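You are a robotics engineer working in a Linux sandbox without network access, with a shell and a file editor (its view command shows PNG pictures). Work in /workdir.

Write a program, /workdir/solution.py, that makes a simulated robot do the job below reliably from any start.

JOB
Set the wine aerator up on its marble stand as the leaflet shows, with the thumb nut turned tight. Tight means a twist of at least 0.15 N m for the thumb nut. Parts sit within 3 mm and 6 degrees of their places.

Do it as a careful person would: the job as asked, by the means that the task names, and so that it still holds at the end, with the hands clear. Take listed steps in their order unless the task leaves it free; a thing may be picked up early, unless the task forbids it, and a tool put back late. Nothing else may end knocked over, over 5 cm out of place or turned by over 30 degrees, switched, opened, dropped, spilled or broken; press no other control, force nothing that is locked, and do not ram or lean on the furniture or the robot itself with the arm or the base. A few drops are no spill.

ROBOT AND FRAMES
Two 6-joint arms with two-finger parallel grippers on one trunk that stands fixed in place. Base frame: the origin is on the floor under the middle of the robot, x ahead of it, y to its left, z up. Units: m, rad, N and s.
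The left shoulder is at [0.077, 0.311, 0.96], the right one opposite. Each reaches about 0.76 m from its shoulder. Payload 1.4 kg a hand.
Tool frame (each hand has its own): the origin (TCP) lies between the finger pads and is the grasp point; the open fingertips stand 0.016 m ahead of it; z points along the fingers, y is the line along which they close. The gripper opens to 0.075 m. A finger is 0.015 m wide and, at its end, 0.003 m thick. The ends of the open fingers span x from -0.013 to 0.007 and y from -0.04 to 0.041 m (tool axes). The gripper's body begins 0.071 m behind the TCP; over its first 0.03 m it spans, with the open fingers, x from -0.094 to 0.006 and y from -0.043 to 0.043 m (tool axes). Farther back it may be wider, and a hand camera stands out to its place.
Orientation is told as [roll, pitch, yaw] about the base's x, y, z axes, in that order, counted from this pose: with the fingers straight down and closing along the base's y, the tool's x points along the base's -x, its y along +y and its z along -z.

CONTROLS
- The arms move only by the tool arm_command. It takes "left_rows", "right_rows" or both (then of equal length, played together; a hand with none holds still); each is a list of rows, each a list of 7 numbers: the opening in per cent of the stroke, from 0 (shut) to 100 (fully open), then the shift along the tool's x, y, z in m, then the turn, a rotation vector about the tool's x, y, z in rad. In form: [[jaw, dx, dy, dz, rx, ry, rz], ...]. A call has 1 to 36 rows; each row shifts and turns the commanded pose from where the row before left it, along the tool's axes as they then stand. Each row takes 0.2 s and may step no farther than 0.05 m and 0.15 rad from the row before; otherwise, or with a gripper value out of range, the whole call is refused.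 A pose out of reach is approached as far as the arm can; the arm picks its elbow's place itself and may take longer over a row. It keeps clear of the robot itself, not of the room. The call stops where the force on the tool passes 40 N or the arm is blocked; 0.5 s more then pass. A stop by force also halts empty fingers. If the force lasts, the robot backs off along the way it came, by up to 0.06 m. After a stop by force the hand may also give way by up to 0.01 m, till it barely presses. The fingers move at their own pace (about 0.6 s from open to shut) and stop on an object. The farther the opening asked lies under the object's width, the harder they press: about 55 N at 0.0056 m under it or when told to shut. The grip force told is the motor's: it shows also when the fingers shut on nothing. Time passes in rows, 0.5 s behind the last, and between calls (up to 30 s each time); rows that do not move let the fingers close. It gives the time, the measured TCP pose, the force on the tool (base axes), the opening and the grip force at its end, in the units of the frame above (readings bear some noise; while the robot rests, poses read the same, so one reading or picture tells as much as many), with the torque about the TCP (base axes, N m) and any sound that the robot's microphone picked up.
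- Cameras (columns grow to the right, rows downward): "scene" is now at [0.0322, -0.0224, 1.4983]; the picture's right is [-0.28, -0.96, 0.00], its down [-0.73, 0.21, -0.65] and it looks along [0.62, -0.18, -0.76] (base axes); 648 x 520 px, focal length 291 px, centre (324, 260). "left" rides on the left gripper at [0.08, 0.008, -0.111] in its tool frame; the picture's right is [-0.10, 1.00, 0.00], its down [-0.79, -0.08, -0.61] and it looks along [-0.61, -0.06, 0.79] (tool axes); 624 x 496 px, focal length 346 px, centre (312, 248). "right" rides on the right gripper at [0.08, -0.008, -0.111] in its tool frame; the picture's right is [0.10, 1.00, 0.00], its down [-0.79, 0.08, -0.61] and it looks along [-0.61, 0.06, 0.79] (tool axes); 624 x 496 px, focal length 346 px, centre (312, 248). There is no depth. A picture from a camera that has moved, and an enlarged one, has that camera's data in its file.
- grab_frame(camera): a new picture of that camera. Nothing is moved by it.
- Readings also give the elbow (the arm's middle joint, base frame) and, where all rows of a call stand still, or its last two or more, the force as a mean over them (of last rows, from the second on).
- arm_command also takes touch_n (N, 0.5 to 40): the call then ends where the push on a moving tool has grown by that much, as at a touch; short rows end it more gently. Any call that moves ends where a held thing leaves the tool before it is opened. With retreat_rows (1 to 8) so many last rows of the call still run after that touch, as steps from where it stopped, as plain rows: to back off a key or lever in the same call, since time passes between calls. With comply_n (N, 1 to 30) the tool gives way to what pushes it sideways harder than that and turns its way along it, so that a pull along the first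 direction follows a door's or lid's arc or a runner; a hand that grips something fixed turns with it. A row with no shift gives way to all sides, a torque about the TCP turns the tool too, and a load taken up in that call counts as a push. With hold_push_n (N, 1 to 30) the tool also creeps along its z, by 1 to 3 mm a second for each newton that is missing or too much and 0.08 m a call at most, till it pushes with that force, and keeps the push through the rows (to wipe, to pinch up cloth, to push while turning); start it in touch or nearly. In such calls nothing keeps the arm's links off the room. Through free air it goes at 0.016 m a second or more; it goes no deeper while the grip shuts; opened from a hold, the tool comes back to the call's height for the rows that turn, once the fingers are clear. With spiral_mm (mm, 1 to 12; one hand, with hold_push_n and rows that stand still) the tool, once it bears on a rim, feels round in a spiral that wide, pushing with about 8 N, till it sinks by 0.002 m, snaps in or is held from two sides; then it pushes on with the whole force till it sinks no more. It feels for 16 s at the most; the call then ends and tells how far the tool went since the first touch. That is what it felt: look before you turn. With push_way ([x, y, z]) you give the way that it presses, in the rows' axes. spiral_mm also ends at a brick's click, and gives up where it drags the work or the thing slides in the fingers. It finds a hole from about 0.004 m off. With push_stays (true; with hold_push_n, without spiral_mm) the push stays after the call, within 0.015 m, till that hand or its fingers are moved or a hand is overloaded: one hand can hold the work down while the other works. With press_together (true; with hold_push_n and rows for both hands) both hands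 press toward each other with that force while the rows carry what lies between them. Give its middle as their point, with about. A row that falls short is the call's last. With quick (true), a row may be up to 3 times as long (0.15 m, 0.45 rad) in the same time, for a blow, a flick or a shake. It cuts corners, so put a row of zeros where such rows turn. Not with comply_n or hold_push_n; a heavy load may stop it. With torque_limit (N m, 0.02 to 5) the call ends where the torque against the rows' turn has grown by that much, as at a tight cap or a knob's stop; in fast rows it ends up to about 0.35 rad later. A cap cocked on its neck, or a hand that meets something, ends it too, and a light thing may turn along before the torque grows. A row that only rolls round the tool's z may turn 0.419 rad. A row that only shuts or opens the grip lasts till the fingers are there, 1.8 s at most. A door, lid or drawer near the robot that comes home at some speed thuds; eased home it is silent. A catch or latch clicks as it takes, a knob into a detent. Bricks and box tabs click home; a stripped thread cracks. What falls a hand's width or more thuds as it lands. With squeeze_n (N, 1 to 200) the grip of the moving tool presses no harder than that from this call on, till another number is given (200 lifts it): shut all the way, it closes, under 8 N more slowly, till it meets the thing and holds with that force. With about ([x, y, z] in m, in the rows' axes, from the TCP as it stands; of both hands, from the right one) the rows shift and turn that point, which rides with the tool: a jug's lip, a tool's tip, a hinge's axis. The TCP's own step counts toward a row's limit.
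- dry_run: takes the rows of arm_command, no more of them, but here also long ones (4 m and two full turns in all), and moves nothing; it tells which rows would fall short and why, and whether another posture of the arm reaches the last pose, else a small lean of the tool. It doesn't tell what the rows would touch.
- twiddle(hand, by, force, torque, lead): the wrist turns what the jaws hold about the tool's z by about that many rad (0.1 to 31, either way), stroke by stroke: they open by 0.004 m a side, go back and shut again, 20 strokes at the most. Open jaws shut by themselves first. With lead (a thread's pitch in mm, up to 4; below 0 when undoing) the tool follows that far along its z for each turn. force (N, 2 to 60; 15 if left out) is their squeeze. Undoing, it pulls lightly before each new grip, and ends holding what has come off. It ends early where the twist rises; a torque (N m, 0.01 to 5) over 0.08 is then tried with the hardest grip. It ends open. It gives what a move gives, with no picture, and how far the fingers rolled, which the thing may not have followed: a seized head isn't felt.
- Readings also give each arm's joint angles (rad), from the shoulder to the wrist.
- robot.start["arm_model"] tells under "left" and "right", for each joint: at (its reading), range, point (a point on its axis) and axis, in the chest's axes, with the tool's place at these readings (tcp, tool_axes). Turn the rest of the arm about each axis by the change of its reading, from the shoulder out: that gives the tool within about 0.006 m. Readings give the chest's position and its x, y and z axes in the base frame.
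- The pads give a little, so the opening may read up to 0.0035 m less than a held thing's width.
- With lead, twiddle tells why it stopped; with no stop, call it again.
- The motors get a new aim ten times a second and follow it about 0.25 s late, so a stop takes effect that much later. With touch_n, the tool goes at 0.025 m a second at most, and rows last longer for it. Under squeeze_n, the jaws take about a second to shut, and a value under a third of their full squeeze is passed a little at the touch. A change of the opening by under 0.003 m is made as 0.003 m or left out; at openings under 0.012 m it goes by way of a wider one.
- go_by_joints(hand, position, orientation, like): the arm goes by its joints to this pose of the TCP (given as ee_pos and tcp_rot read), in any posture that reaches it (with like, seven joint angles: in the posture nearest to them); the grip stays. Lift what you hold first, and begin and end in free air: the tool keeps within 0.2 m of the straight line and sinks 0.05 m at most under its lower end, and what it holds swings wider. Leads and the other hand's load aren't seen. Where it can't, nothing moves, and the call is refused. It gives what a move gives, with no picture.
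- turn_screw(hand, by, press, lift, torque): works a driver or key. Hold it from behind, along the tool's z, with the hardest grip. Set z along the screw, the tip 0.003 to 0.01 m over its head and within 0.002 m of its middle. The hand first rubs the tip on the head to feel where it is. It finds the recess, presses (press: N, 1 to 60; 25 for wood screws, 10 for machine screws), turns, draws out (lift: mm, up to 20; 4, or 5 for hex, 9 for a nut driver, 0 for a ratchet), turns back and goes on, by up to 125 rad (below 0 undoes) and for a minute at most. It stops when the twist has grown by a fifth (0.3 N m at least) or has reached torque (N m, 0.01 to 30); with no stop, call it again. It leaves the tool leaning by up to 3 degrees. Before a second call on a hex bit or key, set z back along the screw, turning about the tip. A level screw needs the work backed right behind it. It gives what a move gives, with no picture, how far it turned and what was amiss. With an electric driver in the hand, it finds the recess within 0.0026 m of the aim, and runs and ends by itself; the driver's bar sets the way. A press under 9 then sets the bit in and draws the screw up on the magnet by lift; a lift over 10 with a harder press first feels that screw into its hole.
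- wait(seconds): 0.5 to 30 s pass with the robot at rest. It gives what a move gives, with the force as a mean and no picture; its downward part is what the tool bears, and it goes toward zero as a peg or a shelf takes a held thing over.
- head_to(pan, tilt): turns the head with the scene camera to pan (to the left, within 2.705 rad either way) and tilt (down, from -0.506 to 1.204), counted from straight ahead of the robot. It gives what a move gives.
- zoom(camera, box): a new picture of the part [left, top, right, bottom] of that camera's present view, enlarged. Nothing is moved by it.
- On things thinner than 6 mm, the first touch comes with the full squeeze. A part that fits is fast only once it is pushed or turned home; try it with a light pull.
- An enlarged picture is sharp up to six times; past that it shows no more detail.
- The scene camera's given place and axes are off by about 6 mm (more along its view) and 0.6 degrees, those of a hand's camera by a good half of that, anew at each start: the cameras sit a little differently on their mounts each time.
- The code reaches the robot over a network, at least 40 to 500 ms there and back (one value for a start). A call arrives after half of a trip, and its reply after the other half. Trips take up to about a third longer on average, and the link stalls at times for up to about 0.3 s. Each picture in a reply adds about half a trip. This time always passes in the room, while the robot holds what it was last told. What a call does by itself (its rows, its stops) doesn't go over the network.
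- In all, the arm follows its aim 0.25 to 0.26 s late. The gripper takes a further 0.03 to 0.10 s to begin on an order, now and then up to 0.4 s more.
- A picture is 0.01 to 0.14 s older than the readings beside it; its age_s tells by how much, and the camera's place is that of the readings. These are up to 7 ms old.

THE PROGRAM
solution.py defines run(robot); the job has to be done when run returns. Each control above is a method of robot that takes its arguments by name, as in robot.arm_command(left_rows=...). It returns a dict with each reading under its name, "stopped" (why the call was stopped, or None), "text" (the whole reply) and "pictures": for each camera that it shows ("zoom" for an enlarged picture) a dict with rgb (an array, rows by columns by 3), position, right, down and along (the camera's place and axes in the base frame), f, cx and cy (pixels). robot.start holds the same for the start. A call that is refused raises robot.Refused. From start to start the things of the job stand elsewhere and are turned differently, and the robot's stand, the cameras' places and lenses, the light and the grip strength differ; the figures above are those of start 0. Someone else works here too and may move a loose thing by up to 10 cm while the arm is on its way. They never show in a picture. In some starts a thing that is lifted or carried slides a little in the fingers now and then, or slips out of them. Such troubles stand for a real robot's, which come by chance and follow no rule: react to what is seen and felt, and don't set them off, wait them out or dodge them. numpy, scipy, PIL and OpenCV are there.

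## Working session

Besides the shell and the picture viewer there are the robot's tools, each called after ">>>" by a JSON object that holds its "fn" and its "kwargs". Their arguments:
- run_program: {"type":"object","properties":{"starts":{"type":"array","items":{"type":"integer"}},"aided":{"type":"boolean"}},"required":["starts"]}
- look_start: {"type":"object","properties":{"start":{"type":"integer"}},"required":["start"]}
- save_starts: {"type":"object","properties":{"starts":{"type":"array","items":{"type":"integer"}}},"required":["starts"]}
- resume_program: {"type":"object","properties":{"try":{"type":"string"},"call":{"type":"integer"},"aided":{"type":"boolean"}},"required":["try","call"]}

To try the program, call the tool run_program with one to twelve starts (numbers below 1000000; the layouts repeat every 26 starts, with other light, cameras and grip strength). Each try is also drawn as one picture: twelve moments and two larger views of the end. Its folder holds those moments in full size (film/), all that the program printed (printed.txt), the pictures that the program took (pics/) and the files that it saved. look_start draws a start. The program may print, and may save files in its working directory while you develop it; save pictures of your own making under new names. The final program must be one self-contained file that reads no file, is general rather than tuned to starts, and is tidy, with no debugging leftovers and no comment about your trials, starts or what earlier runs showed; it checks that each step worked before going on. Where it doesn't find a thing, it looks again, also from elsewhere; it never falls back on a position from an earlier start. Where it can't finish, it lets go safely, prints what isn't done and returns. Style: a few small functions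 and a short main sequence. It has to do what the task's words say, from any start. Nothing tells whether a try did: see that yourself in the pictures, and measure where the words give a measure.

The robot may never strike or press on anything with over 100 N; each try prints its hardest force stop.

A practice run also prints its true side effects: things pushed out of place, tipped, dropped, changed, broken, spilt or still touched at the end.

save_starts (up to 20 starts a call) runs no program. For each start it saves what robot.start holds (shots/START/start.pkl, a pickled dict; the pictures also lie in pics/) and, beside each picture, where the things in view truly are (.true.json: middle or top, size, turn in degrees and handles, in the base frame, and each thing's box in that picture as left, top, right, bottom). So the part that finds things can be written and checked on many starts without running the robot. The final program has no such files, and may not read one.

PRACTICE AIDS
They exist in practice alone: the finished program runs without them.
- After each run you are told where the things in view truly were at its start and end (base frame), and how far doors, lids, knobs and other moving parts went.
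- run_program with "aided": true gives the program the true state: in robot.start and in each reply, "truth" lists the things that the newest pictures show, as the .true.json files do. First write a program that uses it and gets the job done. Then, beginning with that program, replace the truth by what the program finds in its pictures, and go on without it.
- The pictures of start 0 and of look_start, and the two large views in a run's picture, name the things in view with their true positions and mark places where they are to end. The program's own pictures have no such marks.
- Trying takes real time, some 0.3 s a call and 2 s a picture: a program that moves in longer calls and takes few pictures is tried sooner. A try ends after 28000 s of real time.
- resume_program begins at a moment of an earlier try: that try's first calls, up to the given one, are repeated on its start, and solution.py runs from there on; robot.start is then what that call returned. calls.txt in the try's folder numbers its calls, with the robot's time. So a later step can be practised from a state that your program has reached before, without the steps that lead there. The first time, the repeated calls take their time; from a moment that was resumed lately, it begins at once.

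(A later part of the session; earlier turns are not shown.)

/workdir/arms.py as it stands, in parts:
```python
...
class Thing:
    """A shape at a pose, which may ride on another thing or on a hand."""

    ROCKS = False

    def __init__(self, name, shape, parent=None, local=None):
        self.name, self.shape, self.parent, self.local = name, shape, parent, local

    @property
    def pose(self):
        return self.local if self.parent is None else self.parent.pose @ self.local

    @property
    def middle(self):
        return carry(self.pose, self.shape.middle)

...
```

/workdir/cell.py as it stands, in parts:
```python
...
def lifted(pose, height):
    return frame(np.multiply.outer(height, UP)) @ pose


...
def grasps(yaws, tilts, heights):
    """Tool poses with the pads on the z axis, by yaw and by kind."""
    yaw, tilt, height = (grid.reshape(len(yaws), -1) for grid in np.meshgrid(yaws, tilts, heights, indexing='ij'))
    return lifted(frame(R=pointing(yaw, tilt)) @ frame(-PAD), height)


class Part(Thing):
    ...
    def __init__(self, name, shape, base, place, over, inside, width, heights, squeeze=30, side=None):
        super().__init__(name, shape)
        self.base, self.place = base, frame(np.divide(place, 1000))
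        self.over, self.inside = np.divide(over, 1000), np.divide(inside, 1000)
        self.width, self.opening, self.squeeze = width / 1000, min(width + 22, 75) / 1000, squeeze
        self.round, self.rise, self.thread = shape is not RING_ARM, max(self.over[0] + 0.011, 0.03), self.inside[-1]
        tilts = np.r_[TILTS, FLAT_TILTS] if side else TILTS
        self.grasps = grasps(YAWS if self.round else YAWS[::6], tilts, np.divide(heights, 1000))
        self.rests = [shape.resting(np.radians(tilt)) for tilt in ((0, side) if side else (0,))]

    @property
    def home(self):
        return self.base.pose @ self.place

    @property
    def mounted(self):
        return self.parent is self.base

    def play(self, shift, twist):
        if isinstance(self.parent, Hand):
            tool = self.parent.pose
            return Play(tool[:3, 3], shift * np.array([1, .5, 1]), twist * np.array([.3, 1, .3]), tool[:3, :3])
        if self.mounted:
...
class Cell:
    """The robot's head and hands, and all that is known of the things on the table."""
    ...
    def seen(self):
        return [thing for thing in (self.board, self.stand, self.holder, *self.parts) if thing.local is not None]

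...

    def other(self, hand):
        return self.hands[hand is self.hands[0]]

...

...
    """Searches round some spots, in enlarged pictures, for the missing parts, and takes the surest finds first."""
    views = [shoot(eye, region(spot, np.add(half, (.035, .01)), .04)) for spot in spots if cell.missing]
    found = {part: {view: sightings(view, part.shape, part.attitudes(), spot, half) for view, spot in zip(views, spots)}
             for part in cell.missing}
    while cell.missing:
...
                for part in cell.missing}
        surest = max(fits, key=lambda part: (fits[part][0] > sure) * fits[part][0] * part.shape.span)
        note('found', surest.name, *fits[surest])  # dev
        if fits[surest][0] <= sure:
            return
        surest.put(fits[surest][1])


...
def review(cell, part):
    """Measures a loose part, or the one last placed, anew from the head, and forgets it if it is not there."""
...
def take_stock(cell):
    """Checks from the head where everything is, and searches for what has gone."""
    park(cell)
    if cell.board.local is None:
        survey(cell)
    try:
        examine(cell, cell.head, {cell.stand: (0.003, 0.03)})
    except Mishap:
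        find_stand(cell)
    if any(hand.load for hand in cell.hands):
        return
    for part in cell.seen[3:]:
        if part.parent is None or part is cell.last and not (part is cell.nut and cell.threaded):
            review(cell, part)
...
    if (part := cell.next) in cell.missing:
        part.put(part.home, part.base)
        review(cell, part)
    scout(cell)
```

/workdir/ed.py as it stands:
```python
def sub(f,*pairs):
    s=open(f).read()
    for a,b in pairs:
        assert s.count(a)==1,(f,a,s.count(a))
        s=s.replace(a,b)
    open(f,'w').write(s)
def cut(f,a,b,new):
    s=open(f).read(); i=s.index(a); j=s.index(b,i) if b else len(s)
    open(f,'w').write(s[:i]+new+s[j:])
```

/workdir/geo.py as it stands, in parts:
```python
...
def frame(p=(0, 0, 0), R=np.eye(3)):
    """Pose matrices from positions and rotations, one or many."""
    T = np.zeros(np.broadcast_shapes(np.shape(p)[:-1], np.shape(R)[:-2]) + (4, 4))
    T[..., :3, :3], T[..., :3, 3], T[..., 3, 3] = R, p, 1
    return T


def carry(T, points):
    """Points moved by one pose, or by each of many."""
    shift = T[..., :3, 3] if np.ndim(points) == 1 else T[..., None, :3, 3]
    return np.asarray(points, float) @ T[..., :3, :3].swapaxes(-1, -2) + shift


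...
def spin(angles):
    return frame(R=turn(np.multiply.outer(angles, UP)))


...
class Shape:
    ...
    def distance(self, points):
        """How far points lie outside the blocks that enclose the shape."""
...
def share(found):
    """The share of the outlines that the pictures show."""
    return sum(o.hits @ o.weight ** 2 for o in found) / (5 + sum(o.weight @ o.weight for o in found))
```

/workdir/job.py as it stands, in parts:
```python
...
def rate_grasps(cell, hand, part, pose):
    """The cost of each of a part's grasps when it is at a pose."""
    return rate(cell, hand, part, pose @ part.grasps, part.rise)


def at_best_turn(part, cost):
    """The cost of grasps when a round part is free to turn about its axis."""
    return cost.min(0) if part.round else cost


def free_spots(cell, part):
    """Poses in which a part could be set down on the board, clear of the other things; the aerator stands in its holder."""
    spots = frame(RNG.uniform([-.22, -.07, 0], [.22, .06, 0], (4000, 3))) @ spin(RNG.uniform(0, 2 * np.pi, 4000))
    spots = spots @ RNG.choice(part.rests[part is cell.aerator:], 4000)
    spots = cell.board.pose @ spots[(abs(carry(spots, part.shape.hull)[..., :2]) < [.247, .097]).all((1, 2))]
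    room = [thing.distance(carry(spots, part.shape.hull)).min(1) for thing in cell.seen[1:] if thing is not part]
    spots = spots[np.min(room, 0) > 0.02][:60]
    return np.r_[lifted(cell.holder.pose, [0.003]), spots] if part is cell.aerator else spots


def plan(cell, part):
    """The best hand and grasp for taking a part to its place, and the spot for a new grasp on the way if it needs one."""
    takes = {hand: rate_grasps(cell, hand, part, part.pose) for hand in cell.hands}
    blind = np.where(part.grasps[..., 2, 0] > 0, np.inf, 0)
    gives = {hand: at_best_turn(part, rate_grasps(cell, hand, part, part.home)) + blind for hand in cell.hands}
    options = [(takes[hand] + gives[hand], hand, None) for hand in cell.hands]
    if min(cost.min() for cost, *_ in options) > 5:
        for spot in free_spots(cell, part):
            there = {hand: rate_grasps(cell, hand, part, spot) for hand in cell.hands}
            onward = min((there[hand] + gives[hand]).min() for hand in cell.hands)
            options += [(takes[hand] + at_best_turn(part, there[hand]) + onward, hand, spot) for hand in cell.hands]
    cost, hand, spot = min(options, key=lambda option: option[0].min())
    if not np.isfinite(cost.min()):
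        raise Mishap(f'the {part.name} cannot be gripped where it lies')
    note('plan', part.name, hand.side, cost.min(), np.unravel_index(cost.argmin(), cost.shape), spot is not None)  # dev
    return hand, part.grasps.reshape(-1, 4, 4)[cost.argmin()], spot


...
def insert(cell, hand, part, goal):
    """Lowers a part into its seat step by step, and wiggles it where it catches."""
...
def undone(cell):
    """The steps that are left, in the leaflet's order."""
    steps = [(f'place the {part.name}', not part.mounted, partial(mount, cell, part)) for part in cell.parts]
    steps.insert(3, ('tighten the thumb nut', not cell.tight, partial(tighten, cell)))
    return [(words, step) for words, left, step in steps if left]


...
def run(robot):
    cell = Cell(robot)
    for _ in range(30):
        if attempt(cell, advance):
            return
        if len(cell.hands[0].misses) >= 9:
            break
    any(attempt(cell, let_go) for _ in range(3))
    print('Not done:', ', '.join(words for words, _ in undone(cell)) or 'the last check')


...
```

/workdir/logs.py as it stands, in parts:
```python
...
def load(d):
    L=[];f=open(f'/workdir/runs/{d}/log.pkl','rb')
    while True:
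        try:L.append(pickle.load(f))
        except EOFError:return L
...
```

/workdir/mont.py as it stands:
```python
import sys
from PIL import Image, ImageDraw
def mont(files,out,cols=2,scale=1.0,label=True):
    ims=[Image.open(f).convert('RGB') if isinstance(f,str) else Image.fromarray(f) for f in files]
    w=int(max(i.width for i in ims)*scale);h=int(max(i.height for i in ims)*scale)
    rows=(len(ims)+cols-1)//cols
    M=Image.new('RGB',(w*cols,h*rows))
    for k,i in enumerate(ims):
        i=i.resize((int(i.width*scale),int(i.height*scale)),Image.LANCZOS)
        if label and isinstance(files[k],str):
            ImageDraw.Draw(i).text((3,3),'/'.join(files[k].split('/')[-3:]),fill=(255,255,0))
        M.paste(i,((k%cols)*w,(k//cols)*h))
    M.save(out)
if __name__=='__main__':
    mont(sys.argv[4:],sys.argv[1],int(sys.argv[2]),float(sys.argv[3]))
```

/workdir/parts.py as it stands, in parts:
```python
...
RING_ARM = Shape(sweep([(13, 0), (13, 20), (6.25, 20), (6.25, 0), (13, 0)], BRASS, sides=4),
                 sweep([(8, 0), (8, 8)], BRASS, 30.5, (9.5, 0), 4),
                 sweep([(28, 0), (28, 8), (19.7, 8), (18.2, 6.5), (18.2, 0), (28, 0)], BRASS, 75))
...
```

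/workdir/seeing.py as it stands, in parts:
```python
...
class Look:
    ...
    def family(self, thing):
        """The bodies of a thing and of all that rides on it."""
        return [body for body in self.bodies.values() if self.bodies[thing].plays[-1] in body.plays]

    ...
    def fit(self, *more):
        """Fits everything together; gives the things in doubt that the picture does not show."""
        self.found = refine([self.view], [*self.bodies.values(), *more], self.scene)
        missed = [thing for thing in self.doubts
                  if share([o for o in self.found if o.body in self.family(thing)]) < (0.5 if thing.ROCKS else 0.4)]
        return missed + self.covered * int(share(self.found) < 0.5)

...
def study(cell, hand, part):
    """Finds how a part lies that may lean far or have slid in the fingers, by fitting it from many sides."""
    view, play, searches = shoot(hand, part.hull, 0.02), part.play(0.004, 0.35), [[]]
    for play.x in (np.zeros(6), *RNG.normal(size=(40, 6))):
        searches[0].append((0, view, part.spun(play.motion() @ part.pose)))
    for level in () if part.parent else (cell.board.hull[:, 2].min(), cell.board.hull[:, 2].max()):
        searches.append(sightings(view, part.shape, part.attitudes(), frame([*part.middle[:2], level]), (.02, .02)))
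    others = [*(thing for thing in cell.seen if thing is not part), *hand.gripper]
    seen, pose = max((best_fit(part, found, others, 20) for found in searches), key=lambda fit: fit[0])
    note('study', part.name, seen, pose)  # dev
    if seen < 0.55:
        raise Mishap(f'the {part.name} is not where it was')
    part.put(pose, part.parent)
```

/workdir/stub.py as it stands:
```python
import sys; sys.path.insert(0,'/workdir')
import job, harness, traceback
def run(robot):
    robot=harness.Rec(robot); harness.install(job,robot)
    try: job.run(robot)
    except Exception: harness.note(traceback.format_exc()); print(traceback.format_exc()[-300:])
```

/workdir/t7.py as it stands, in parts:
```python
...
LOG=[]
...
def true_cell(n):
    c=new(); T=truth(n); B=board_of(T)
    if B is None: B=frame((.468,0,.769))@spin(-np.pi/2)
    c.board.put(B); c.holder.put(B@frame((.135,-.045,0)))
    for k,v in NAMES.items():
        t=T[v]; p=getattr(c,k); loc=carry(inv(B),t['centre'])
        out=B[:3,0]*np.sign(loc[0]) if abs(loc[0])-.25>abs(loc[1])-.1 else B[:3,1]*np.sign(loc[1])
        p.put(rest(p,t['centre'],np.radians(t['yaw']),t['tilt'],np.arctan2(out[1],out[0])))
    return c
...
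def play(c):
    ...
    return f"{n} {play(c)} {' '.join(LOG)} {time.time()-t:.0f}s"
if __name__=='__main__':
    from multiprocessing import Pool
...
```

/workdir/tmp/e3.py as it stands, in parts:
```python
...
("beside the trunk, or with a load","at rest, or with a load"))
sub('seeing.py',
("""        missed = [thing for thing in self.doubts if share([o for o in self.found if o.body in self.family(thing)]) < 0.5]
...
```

View /workdir/tmp/m.png

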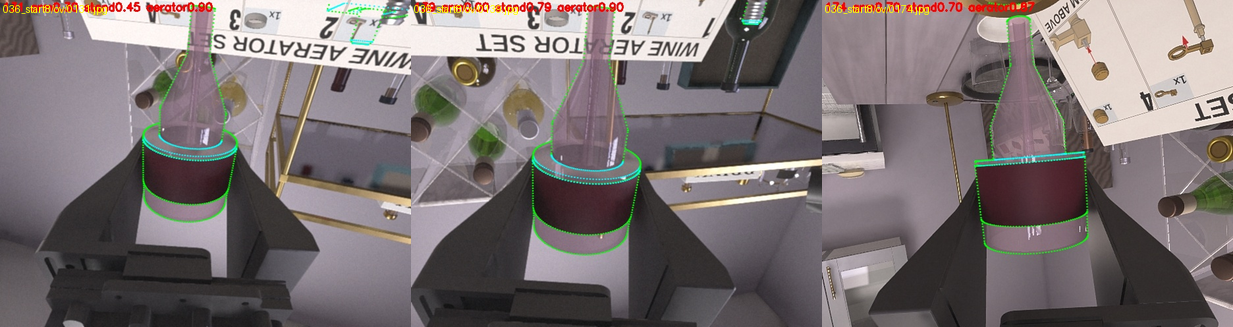

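```bash
cd /workdir && python - <<'E'
from ed import sub
sub('arms.py',('''    """A shape at a pose, which may ride on another thing or on a hand."""

    ROCKS = False
''','''    """A shape at a pose, which may ride on another thing or on a hand, and the least share of its edges to be seen."""

    ROCKS, least = False, 0.4
'''))
sub('seeing.py',('''                  if share([o for o in self.found if o.body in self.family(thing)]) < (0.5 if thing.ROCKS else 0.4)]''',
'''                  if share([o for o in self.found if o.body in self.family(thing)]) < thing.least]'''),
('''    if seen < 0.55:''','''    if seen < part.least + 0.05:'''))
sub('cell.py',('''        self.round, self.rise, self.thread = shape is not RING_ARM, max(self.over[0] + 0.011, 0.03), self.inside[-1]
''','''        self.round, self.rise, self.thread = shape is not RING_ARM, max(self.over[0] + 0.011, 0.03), self.inside[-1]
        self.least = 0.5 if self.round else 0.62
'''),
('''    def other(self, hand):''','''    @property
    def setbacks(self):
        return len(self.hands[0].misses)

    def other(self, hand):'''),
('''def find_parts(cell, eye, spots, half=(.1, .15), sure=0.57):''','''def find_parts(cell, eye, spots, half, sure):'''),
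('''    """Checks from the head where everything is, and searches for what has gone."""''','''    """Checks from the head where everything is, and searches for what has gone or has twice been hard to take."""'''),
('''    for part in cell.seen[3:]:
        if part.parent is None or part is cell.last and not (part is cell.nut and cell.threaded):
            review(cell, part)
    find_parts(cell, cell.head, [cell.board.pose @ frame((x, -0.03, 0)) for x in (-.285, -.095, .095, .285)])
    find_parts(cell, cell.head, [lifted(cell.stand.pose, 0.02)], (.08, .052))
''','''    afresh = cell.setbacks % 3 == 2
    for part in cell.seen[3:]:
        if afresh and part is cell.next and part.middle[2] < cell.stand.middle[2]:
            part.local = None
        elif part.parent is None or part is cell.last and not (part is cell.nut and cell.threaded):
            review(cell, part)
    on_table = [cell.board.pose @ frame((x, -0.03, 0)) for x in (-.285, -.095, .095, .285)]
    for spots, half in (on_table, (.1, .15)), ([lifted(cell.stand.pose, 0.02)], (.08, .052)):
        find_parts(cell, cell.head, spots, half, 0.7 if afresh else 0.57)
'''))
sub('job.py',('''def free_spots(cell, part):''','''def rate_at_home(cell, hand, part):
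    """The cost of each grasp for seating a part; the camera has to be on the side of its foot, and to see that."""
    foot = inv(part.grasps @ hand.mount)[..., :3, 3]
    blind = (part.grasps[..., 2, 0] > 0) | (foot[..., 1] < -0.75 * foot[..., 2])
    return at_best_turn(part, rate_grasps(cell, hand, part, part.home)) + np.where(blind, np.inf, 0)


def free_spots(cell, part):'''),
('''    blind = np.where(part.grasps[..., 2, 0] > 0, np.inf, 0)
    gives = {hand: at_best_turn(part, rate_grasps(cell, hand, part, part.home)) + blind for hand in cell.hands}
''','''    gives = {hand: rate_at_home(cell, hand, part) for hand in cell.hands}
'''),
('''len(cell.hands[0].misses) >= 9''','''cell.setbacks >= 10'''))
E
python - <<'E'
import sys; sys.path.insert(0,'/workdir')
from job import *
import pickle
c=Cell(type('R',(),dict(start=pickle.load(open('/workdir/shots/0/start.pkl','rb')))))
for h in c.hands:
  p=c.aerator; f=inv(p.grasps@h.mount)[0,:,:3,3]; print((f[:,1]/f[:,2]).round(2))
E
sed -i 's/c.holder.put(B@frame((.135,-.045,0)))/c.holder.put(B@HOLDER_ON_BOARD,c.board)/' t7.py; OPENBLAS_NUM_THREADS=1 timeout 570 python t7.py 14 19 2 11
```

```text
[-0.36 -0.42 -0.47 -0.51 -0.56 -0.59 -0.64 -0.68 -0.71 -0.68  0.27  0.17
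  0.08 -0.01]
[-0.36 -0.42 -0.47 -0.52 -0.56 -0.6  -0.64 -0.69 -0.72 -0.69  0.27  0.17
  0.08 -0.01]
14 ok cup:r1.3/40 arm:l0.6/47 nut:l0.7/47 stroke:l23 aer:r1.1/62 sie:l1.1/62 17s
19 ok cup:r1.1/40 arm:l1.9/15R arm:l1.1/15 nut:l2.3/-85R nut:l0.9/47 stroke:l27 aer:l0.7/47 sie:l0.6/33 34s
2 ok cup:r1.2/25 arm:l0.9/33 nut:r0.7/33 stroke:l27 aer:r0.5/47 sie:r0.5/40 21s
11 ok cup:r2.9/25 arm:l1.9/33R arm:r0.5/47 nut:r0.8/40 stroke:l27 aer:l0.4/40 sie:r0.5/47 30s
```

```bash
cd /workdir && python - <<'E'
from ed import sub
sub('job.py',('''    """The cost of each grasp for seating a part; the camera has to be on the side of its foot, and to see that."""
    foot = inv(part.grasps @ hand.mount)[..., :3, 3]
    blind = (part.grasps[..., 2, 0] > 0) | (foot[..., 1] < -0.75 * foot[..., 2])
''','''    """The cost of each grasp for seating a part; the camera has to be under the fingers and to face the seat."""
    seat = carry(inv(part.grasps @ hand.mount), -0.025 * UP)
    blind = (part.grasps[..., 2, 0] > 0) | (seat[..., 1] < -0.9 * seat[..., 2])
'''))
E
cat > t10.py <<'E'
"""dev: offline planning with a part lying on its side at random"""
import t7,sys
from t7 import *
def one(n):
    c=true_cell(n%21); g=np.random.default_rng(n); p=getattr(c,sys.argv[1]); B=c.board.pose; loc=carry(inv(B),p.middle)[:2]
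    for q in c.parts[:c.parts.index(p)]: q.put(q.home,q.base)
    c.tight=c.nut.mounted; p.local=None
    for k in range(5000):
        xy=loc+g.normal(size=2)*.06; T=B@frame([*xy,0])@spin(g.uniform(0,7))@p.rests[-1]; h=carry(T,p.shape.hull)
        if (abs(xy)<[.25,.1]).all() and all(o.distance(h).min()>.001 and p.shape.distance(carry(inv(T),o.hull)).min()>.001 for o in c.seen[1:]): break
    p.put(T); u=job.undone; t7.undone=lambda c:[s for s in u(c) if s[0]=='place the '+p.name]
    return f"{n} {(xy*1000).round()} {np.degrees(np.arctan2(*(inv(B)@T)[1::-1,2])):.0f} {play(c)} {' '.join(LOG)[:150]}"
if __name__=='__main__':
    from multiprocessing import Pool
    for r in Pool(2).imap(one,range(*map(int,sys.argv[2].split(':')))): print(r,flush=True)
E
OPENBLAS_NUM_THREADS=1 timeout 570 python t10.py aerator 0:30 | sed 's/the aerator //g'
```

```text
0 [210. -59.] 16 ok aer:r0.6/47
1 [154.  54.] 58 ok aer:r1.9/62
2 [-11. -92.] -33 ok aer:r0.8/47
3 [135.  62.] -100 ok aer:r1.6/-55R aer:r0.4/47
4 [161. -87.] -10 ok aer:r1.2/62
5 [-55. -78.] -162 ok aer:r0.9/62
6 [ 18. -51.] 19 ok aer:r2.4/62
7 [125. -99.] -154 ok aer:r0.7/54
8 [136.  22.] -34 FAIL [cannot be gripped where it lies] [cannot be gripped where it lies] [cannot be gripped where it lies]
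9 [185.  53.] 11 ok aer:r1.1/54
10 [180.  32.] 55 ok aer:r0.9/62
11 [ -8. -91.] 20 ok aer:r1.1/62
12 [212.  35.] -7 ok aer:r1.5/47
13 [ 29. -47.] -34 ok aer:l1.6/62
14 [-40. -66.] -140 ok aer:r3.2/54
15 [237. -38.] 156 ok aer:r2.2/62
16 [228.  22.] 9 ok aer:r0.6/47
17 [198.  30.] -136 ok aer:r1.2/62
18 [ 91. -35.] 113 ok [cannot be gripped where it lies] aer:r5.0/100R aer:r1.5/62
19 [172.  11.] 125 ok aer:l2.4/-55R aer:l0.6/47
20 [-23. -77.] -172 ok aer:r0.8/54
21 [226. -92.] -103 ok aer:l1.7/47
22 [ 49. -67.] 36 ok aer:r1.8/-70R aer:r0.8/54
23 [-162.  -35.] -18 ok aer:r1.0/47
24 [239.  54.] -129 ok aer:r1.1/-55R aer:r0.6/47
25 [220. -96.] 87 ok aer:r2.0/100R aer:r1.1/54
26 [ 45. -90.] -138 ok aer:r0.5/47
27 [-42. -83.] 121 ok aer:l1.1/-70R aer:l0.5/40
28 [ 85. -88.] -53 ok aer:l1.3/62
29 [ 61. -65.] -152 ok aer:r1.4/-40R aer:r0.6/47
```

```bash
cd /workdir && python build.py && python lint.py; wc -l solution.py; mkdir -p old/v37 && cp solution.py geo.py parts.py arms.py seeing.py cell.py job.py old/v37/
```

```text
1404 lines
once: []
dev: ['def in_the_open(cell, part, view, found):', '        fits = {part: best_fit(part, [f for item in found[part].items() for f in in_the_open(cell, part, *item)], cell.seen)']
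longest 131 lines 1404
1404 solution.py
```

>>> {"fn": "run_program", "kwargs": {"starts": [21,22,23,24,25,66,68,71]}}

```text
start 21: the program ran to its end; ended at 607 s after 399 calls; force stops 0; side effects: none; picture: runs/037_start21/film.png
truly, at the start (base frame, m): marble aerator stand middle [0.558, 0.045, 0.88], turned -90.0 degrees; drip cup middle [0.463, 0.175, 0.778], turned -90.0 degrees; ring arm middle [0.568, 0.22, 0.779], turned -90.0 degrees; wine aerator middle [0.423, 0.023, 0.819], turned 75.0 degrees; sediment sieve middle [0.549, -0.21, 0.778], turned -122.0 degrees; thumb nut middle [0.44, 0.097, 0.778], turned -158.0 degrees; black work board middle [0.518, 0.05, 0.796], turned -90.0 degrees; aerator leaflet middle [0.728, 0.04, 0.893], turned -90.0 degrees
truly, at the end (base frame, m): marble aerator stand middle [0.56, 0.045, 0.88], turned -91.0 degrees; drip cup middle [0.56, 0.02, 0.798], turned -47.0 degrees; ring arm middle [0.56, 0.05, 0.969], turned -91.0 degrees; wine aerator middle [0.56, 0.021, 0.957], turned 77.0 degrees; sediment sieve middle [0.56, 0.022, 1.005], turned -69.0 degrees; thumb nut middle [0.561, 0.095, 0.988], turned -127.0 degrees
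truly, parts that move: middle table drawer slides from 0 (shut) to 330 (open) mm: 0 at the start, 0 to 0 on the way, 0 at the end

start 22: the program ran to its end; ended at 595 s after 384 calls; force stops 0; side effects: none; picture: runs/037_start22/film.png
truly, at the start (base frame, m): marble aerator stand middle [0.383, 0.107, 0.88], turned 144.0 degrees; drip cup middle [0.297, 0.037, 0.778], turned 133.0 degrees; ring arm middle [0.281, 0.239, 0.779], turned -45.0 degrees; wine aerator middle [0.462, -0.126, 0.819], turned 10.0 degrees; sediment sieve middle [0.38, -0.064, 0.781], turned 58.0 degrees; thumb nut middle [0.216, 0.134, 0.778], turned 114.0 degrees; aerator leaflet middle [0.522, 0.225, 0.893], turned -45.0 degrees; black work board middle [0.366, 0.083, 0.796], turned -45.0 degrees; record brush middle [0.311, 0.453, 0.771], turned -53.0 degrees; screw cap middle [0.622, 0.302, 1.127], turned 135.0 degrees; foil capsule middle [0.698, 0.27, 1.051], turned 135.0 degrees; whisky bottle middle [0.474, 0.566, 0.911], turned -57.0 degrees; middle table drawer middle [0.434, 0.151, 0.639], slid to 0.0 (shut 0.0, open 0.33); coaster middle [0.212, 0.552, 0.763], turned -35.0 degrees; booklet middle [0.628, 0.455, 0.855], turned 45.0 degrees; booklet middle [0.623, 0.469, 0.855], turned 45.0 degrees
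truly, at the end (base frame, m): marble aerator stand middle [0.384, 0.106, 0.88], turned 144.0 degrees; drip cup middle [0.365, 0.121, 0.798], turned 172.0 degrees; ring arm middle [0.389, 0.103, 0.969], turned 143.0 degrees; wine aerator middle [0.366, 0.122, 0.957], turned 20.0 degrees; sediment sieve middle [0.366, 0.122, 1.005], turned 65.0 degrees; thumb nut middle [0.425, 0.077, 0.988], turned 31.0 degrees; record brush middle [0.311, 0.453, 0.771], turned -53.0 degrees; coaster middle [0.212, 0.552, 0.763], turned -35.0 degrees; aerator leaflet middle [0.522, 0.225, 0.893], turned -45.0 degrees; whisky bottle middle [0.474, 0.566, 0.911], turned -57.0 degrees; whisky bottle middle [0.385, 0.647, 0.943], turned -35.0 degrees; black work board middle [0.367, 0.083, 0.796], turned -45.0 degrees; screw cap middle [0.628, 0.308, 0.975], turned 135.0 degrees; screw cap middle [0.622, 0.302, 1.127], turned 135.0 degrees; coaster middle [0.127, 0.636, 0.763], turned -45.0 degrees; booklet middle [0.623, 0.469, 0.855], turned 45.0 degrees
truly, parts that move: middle table drawer slides from 0 (shut) to 330 (open) mm: 0 at the start, 0 to 0 on the way, 0 at the end; power and volume knob turns from 0 (shut) to 240 (open) degrees: -0 at the start, -0 to -0 on the way, -0 at the end

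start 23: the program ran to its end; ended at 636 s after 374 calls; force stops 0; side effects: none; picture: runs/037_start23/film.png
truly, at the start (base frame, m): marble aerator stand middle [0.469, 0.038, 0.88], turned -45.0 degrees; drip cup middle [0.363, -0.05, 0.778], turned -163.0 degrees; ring arm middle [0.352, 0.168, 0.779], turned -45.0 degrees; wine aerator middle [0.545, -0.206, 0.819], turned -138.0 degrees; sediment sieve middle [0.541, -0.083, 0.781], turned -158.0 degrees; thumb nut middle [0.327, 0.055, 0.778], turned 142.0 degrees; black work board middle [0.437, 0.013, 0.796], turned -45.0 degrees; record brush middle [0.382, 0.382, 0.771], turned -53.0 degrees; aerator leaflet middle [0.592, 0.154, 0.893], turned -45.0 degrees; coaster middle [0.283, 0.481, 0.763], turned -35.0 degrees; screw cap middle [0.692, 0.231, 1.127], turned 135.0 degrees; whisky bottle middle [0.544, 0.495, 0.911], turned -57.0 degrees
truly, at the end (base frame, m): marble aerator stand middle [0.471, 0.036, 0.88], turned -45.0 degrees; drip cup middle [0.488, 0.019, 0.798], turned -163.0 degrees; ring arm middle [0.467, 0.04, 0.969], turned -46.0 degrees; wine aerator middle [0.489, 0.019, 0.957], turned -111.0 degrees; sediment sieve middle [0.488, 0.019, 1.005], turned -163.0 degrees; thumb nut middle [0.436, 0.072, 0.988], turned 149.0 degrees; record brush middle [0.382, 0.382, 0.771], turned -53.0 degrees; coaster middle [0.283, 0.481, 0.763], turned -35.0 degrees; bottle stopper middle [0.456, 0.576, 1.073], turned -35.0 degrees; bottle stopper middle [0.544, 0.495, 1.009], turned -57.0 degrees; whisky bottle middle [0.456, 0.576, 0.943], turned -35.0 degrees; coaster middle [0.198, 0.566, 0.763], turned -45.0 degrees; whisky bottle middle [0.544, 0.495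, 0.911], turned -57.0 degrees; aerator leaflet middle [0.592, 0.154, 0.893], turned -45.0 degrees; black work board middle [0.438, 0.012, 0.796], turned -45.0 degrees
truly, parts that move: middle table drawer slides from 0 (shut) to 330 (open) mm: 0 at the start, 0 to 0 on the way, 0 at the end; left table drawer slides from 0 (shut) to 330 (open) mm: 0 at the start, 0 to 0 on the way, 0 at the end
A step failed: the thumb nut is not where it was

start 24: the program ran to its end; ended at 727 s after 375 calls; force stops 0; side effects: none; picture: runs/037_start24/film.png
truly, at the start (base frame, m): marble aerator stand middle [0.459, 0.099, 0.88], turned -42.0 degrees; drip cup middle [0.328, 0.052, 0.778], turned -23.0 degrees; ring arm middle [0.359, 0.228, 0.779], turned -45.0 degrees; wine aerator middle [0.414, -0.011, 0.819], turned 35.0 degrees; sediment sieve middle [0.524, -0.142, 0.781], turned -91.0 degrees; thumb nut middle [0.309, 0.181, 0.778], turned -4.0 degrees; black work board middle [0.444, 0.073, 0.796], turned -45.0 degrees; aerator leaflet middle [0.592, 0.225, 0.893], turned -45.0 degrees; record brush middle [0.382, 0.453, 0.771], turned -53.0 degrees; middle table drawer middle [0.504, 0.151, 0.639], slid to 0.0 (shut 0.0, open 0.33); screw cap middle [0.692, 0.302, 1.127], turned 135.0 degrees; coaster middle [0.283, 0.552, 0.763], turned -35.0 degrees
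truly, at the end (base frame, m): marble aerator stand middle [0.461, 0.098, 0.88], turned -42.0 degrees; drip cup middle [0.48, 0.082, 0.798], turned 71.0 degrees; ring arm middle [0.457, 0.102, 0.969], turned -42.0 degrees; wine aerator middle [0.48, 0.081, 0.957], turned 51.0 degrees; sediment sieve middle [0.481, 0.081, 1.005], turned -58.0 degrees; thumb nut middle [0.424, 0.131, 0.988], turned 11.0 degrees; record brush middle [0.382, 0.453, 0.771], turned -53.0 degrees; coaster middle [0.283, 0.552, 0.763], turned -35.0 degrees; coaster middle [0.198, 0.636, 0.763], turned -45.0 degrees; bottle stopper middle [0.544, 0.566, 1.009], turned -57.0 degrees; whisky bottle middle [0.456, 0.647, 0.943], turned -35.0 degrees; aerator leaflet middle [0.592, 0.225, 0.893], turned -45.0 degrees; whisky bottle middle [0.544, 0.566, 0.911], turned -57.0 degrees; black work board middle [0.445, 0.072, 0.796], turned -45.0 degrees
truly, parts that move: middle table drawer slides from 0 (shut) to 330 (open) mm: 0 at the start, 0 to 0 on the way, 0 at the end; power and volume knob turns from 0 (shut) to 240 (open) degrees: -0 at the start, -0 to -0 on the way, -0 at the end
A step failed: the thumb nut is not where it was

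start 25: the program ran to its end; ended at 562 s after 372 calls; force stops 0; side effects: none; picture: runs/037_start25/film.png
truly, at the start (base frame, m): marble aerator stand middle [0.425, -0.041, 0.88], turned -131.0 degrees; drip cup middle [0.342, 0.033, 0.778], turned 0.0 degrees; ring arm middle [0.352, 0.168, 0.779], turned -45.0 degrees; wine aerator middle [0.501, -0.115, 0.822], turned -45.0 degrees; sediment sieve middle [0.581, -0.168, 0.781], turned -108.0 degrees; thumb nut middle [0.257, 0.122, 0.778], turned -45.0 degrees; black work board middle [0.437, 0.013, 0.796], turned -45.0 degrees; aerator leaflet middle [0.592, 0.154, 0.893], turned -45.0 degrees; record brush middle [0.382, 0.382, 0.771], turned -53.0 degrees; middle table drawer middle [0.504, 0.08, 0.639], slid to 0.0 (shut 0.0, open 0.33)
truly, at the end (base frame, m): marble aerator stand middle [0.431, -0.041, 0.88], turned -135.0 degrees; drip cup middle [0.414, -0.059, 0.798], turned 1.0 degrees; ring arm middle [0.434, -0.037, 0.969], turned -135.0 degrees; wine aerator middle [0.414, -0.058, 0.957], turned -74.0 degrees; sediment sieve middle [0.413, -0.058, 1.005], turned -75.0 degrees; thumb nut middle [0.466, -0.005, 0.988], turned -30.0 degrees; record brush middle [0.382, 0.382, 0.771], turned -53.0 degrees; coaster middle [0.283, 0.481, 0.763], turned -35.0 degrees; bottle stopper middle [0.456, 0.576, 1.073], turned -35.0 degrees; bottle stopper middle [0.544, 0.495, 1.009], turned -57.0 degrees; whisky bottle middle [0.456, 0.576, 0.943], turned -35.0 degrees; coaster middle [0.198, 0.566, 0.763], turned -45.0 degrees; whisky bottle middle [0.544, 0.495, 0.911], turned -57.0 degrees; aerator leaflet middle [0.592, 0.154, 0.893], turned -45.0 degrees
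truly, parts that move: middle table drawer slides from 0 (shut) to 330 (open) mm: 0 at the start, 0 to 0 on the way, 0 at the end; power and volume knob turns from 0 (shut) to 240 (open) degrees: -0 at the start, -0 to -0 on the way, -0 at the end

start 66: the program ran to its end; ended at 660 s after 432 calls; force stops 0; side effects: none; picture: runs/037_start66/film.png
truly, at the start (base frame, m): marble aerator stand middle [0.575, 0.002, 0.88], turned -45.0 degrees; drip cup middle [0.446, -0.013, 0.778], turned -66.0 degrees; ring arm middle [0.458, 0.133, 0.779], turned -45.0 degrees; wine aerator middle [0.607, -0.15, 0.822], turned -45.0 degrees; sediment sieve middle [0.506, -0.135, 0.779], turned 127.0 degrees; thumb nut middle [0.415, 0.048, 0.778], turned 134.0 degrees; record brush middle [0.488, 0.347, 0.771], turned -53.0 degrees; black work board middle [0.543, -0.022, 0.796], turned -45.0 degrees; coaster middle [0.389, 0.446, 0.763], turned -35.0 degrees; aerator leaflet middle [0.698, 0.119, 0.893], turned -45.0 degrees; coaster middle [0.304, 0.53, 0.763], turned -45.0 degrees
truly, at the end (base frame, m): marble aerator stand middle [0.576, 0.002, 0.88], turned -45.0 degrees; drip cup middle [0.594, -0.016, 0.798], turned -53.0 degrees; ring arm middle [0.572, 0.005, 0.969], turned -45.0 degrees; wine aerator middle [0.594, -0.016, 0.957], turned -34.0 degrees; sediment sieve middle [0.594, -0.017, 1.005], turned 144.0 degrees; thumb nut middle [0.541, 0.037, 0.988], turned 176.0 degrees; coaster middle [0.389, 0.446, 0.763], turned -35.0 degrees; coaster middle [0.304, 0.53, 0.763], turned -45.0 degrees; record brush middle [0.488, 0.347, 0.771], turned -53.0 degrees; bottle stopper middle [0.562, 0.541, 1.073], turned -35.0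 degrees; whisky bottle middle [0.562, 0.541, 0.943], turned -35.0 degrees; bottle stopper middle [0.65, 0.46, 1.009], turned -57.0 degrees
truly, parts that move: left table drawer slides from 0 (shut) to 330 (open) mm: 0 at the start, 0 to 0 on the way, 0 at the end; middle table drawer slides from 0 (shut) to 330 (open) mm: 0 at the start, 0 to 0 on the way, 0 at the end; power and volume knob turns from 0 (shut) to 240 (open) degrees: -0 at the start, -0 to -0 on the way, -0 at the end; speed knob turns from 0 (shut) to 60 (open) degrees: 60 at the start, 60 to 60 on the way, 60 at the end
A step failed: the sieve does not go in

start 68: the program ran to its end; ended at 599 s after 376 calls; force stops 0; side effects: none; picture: runs/037_start68/film.png
truly, at the start (base frame, m): marble aerator stand middle [0.508, -0.005, 0.88], turned -90.0 degrees; drip cup middle [0.389, 0.016, 0.778], turned 44.0 degrees; ring arm middle [0.518, 0.17, 0.779], turned -90.0 degrees; wine aerator middle [0.381, -0.166, 0.819], turned 148.0 degrees; sediment sieve middle [0.51, -0.168, 0.781], turned 39.0 degrees; thumb nut middle [0.458, 0.218, 0.778], turned -63.0 degrees
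truly, at the end (base frame, m): marble aerator stand middle [0.511, -0.007, 0.88], turned -91.0 degrees; drip cup middle [0.511, -0.031, 0.798], turned 73.0 degrees; ring arm middle [0.511, -0.001, 0.969], turned -91.0 degrees; wine aerator middle [0.511, -0.031, 0.957], turned 149.0 degrees; sediment sieve middle [0.511, -0.032, 1.005], turned -9.0 degrees; thumb nut middle [0.512, 0.043, 0.988], turned -77.0 degrees
truly, parts that move: middle table drawer slides from 0 (shut) to 330 (open) mm: 0 at the start, 0 to 0 on the way, 0 at the end; left table drawer slides from 0 (shut) to 330 (open) mm: 0 at the start, 0 to 0 on the way, 0 at the end; right table drawer slides from 0 (shut) to 330 (open) mm: 0 at the start, 0 to 0 on the way, 0 at the end

start 71: the program ran to its end; ended at 680 s after 390 calls; force stops 0; side effects: none; picture: runs/037_start71/film.png
truly, at the start (base frame, m): marble aerator stand middle [0.433, 0.144, 0.88], turned -45.0 degrees; drip cup middle [0.274, 0.168, 0.778], turned -45.0 degrees; ring arm middle [0.318, 0.29, 0.779], turned 145.0 degrees; wine aerator middle [0.53, 0.054, 0.819], turned -91.0 degrees; sediment sieve middle [0.358, 0.075, 0.781], turned 113.0 degrees; thumb nut middle [0.258, 0.091, 0.773], turned 125.0 degrees; black work board middle [0.402, 0.119, 0.796], turned -45.0 degrees; aerator leaflet middle [0.557, 0.26, 0.893], turned -45.0 degrees; record brush middle [0.346, 0.488, 0.771], turned -53.0 degrees; screw cap middle [0.663, 0.343, 0.975], turned 135.0 degrees; screw cap middle [0.657, 0.337, 1.127], turned 135.0 degrees; coaster middle [0.247, 0.587, 0.763], turned -35.0 degrees; middle table drawer middle [0.469, 0.186, 0.639], slid to 0.0 (shut 0.0, open 0.33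); whisky bottle middle [0.509, 0.601, 0.911], turned -57.0 degrees; bottle stopper middle [0.421, 0.682, 1.073], turned -35.0 degrees; foil capsule middle [0.733, 0.305, 1.051], turned 135.0 degrees
truly, at the end (base frame, m): marble aerator stand middle [0.435, 0.144, 0.88], turned -46.0 degrees; drip cup middle [0.452, 0.126, 0.798], turned -77.0 degrees; ring arm middle [0.431, 0.147, 0.969], turned -46.0 degrees; wine aerator middle [0.452, 0.125, 0.957], turned -138.0 degrees; sediment sieve middle [0.452, 0.125, 1.005], turned 51.0 degrees; thumb nut middle [0.4, 0.18, 0.988], turned -164.0 degrees; record brush middle [0.346, 0.488, 0.771], turned -53.0 degrees; coaster middle [0.247, 0.587, 0.763], turned -35.0 degrees; aerator leaflet middle [0.557, 0.26, 0.893], turned -45.0 degrees; black work board middle [0.402, 0.119, 0.796], turned -45.0 degrees; bottle stopper middle [0.421, 0.682, 1.073], turned -35.0 degrees; whisky bottle middle [0.509, 0.601, 0.911], turned -57.0 degrees; whisky bottle middle [0.421, 0.682, 0.943], turned -35.0 degrees; coaster middle [0.163, 0.672, 0.763], turned -45.0 degrees; screw cap middle [0.663, 0.343, 0.975], turned 135.0 degrees; screw cap middle [0.657, 0.337, 1.127], turned 135.0 degrees
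truly, parts that move: middle table drawer slides from 0 (shut) to 330 (open) mm: 0 at the start, 0 to 0 on the way, 0 at the end
```

```bash
cd /workdir; ls runs/037_start25; ls runs/037_start25/film | tail -4; grep -c . runs/037_start25/calls.txt; grep -n "torque" runs/037_start25/calls.txt | tail -5 | cut -c1-260; cat runs/037_start25/printed.txt | head; cmp solution.py old/v37/solution.py && echo same
```

```text
calls.txt
film
film.png
pics
printed.txt
solution.py
08_295s.png
09_369s.png
10_462s.png
11_562s.png
372
same
```

```bash
cd /workdir && sed -n '1,6p;270,300p' runs/037_start25/calls.txt | cut -c1-200; python mont.py tmp/m.png 4 0.5 $(for s in 21 22 23 24 25 66 68 71; do ls runs/037_start$s/pics/*_zoom.png | tail -2 | head -1; done)
```

```text
1 4.0 s arm_command
2 6.2 s arm_command
3 7.3 s head_to
4 7.3 s grab_frame
5 7.4 s zoom
6 9.3 s zoom
270 422.7 s arm_command
271 424.1 s arm_command
272 424.1 s zoom
273 428.4 s arm_command
274 428.5 s zoom
275 429.9 s arm_command
276 430.9 s arm_command
277 431.8 s arm_command
278 436.0 s arm_command
279 437.4 s arm_command
280 437.5 s zoom
281 441.9 s arm_command
282 442.0 s zoom
283 443.4 s arm_command
284 444.4 s arm_command
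285 445.4 s arm_command
286 449.4 s arm_command
287 450.3 s arm_command
288 450.4 s zoom
289 454.4 s arm_command
290 454.5 s zoom
291 456.1 s arm_command
292 457.0 s arm_command
293 458.0 s arm_command
294 462.4 s arm_command
295 463.4 s arm_command
296 463.4 s zoom
297 465.6 s arm_command
298 465.7 s zoom
299 467.1 s arm_command
300 468.1 s arm_command
```

View /workdir/tmp/m.png

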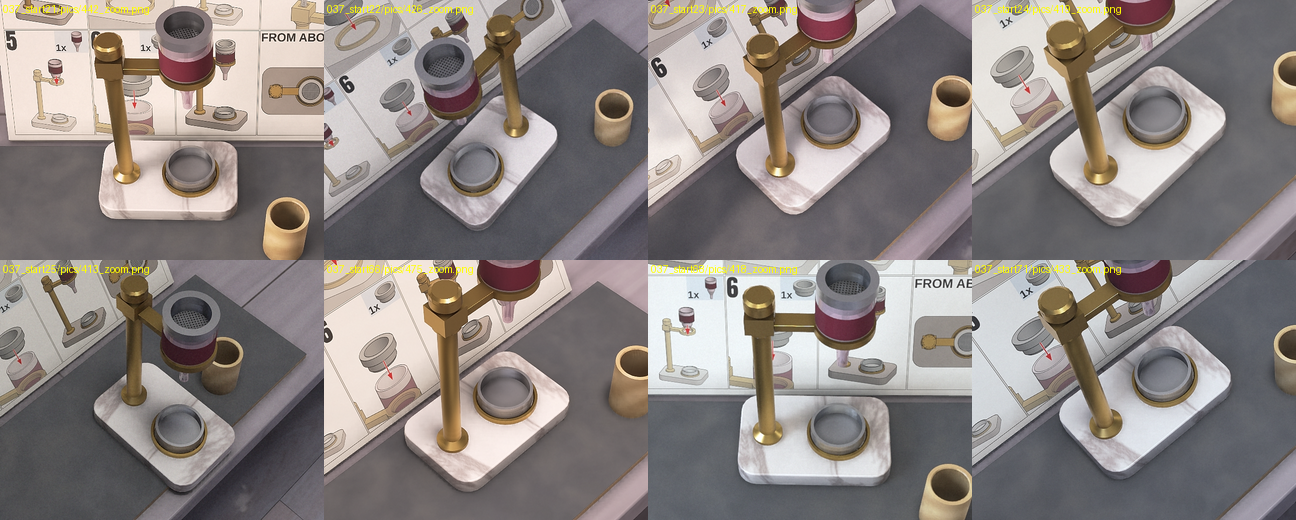

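```bash
cd /workdir && cp stub.py solution.py
```

```text
(no output)
```

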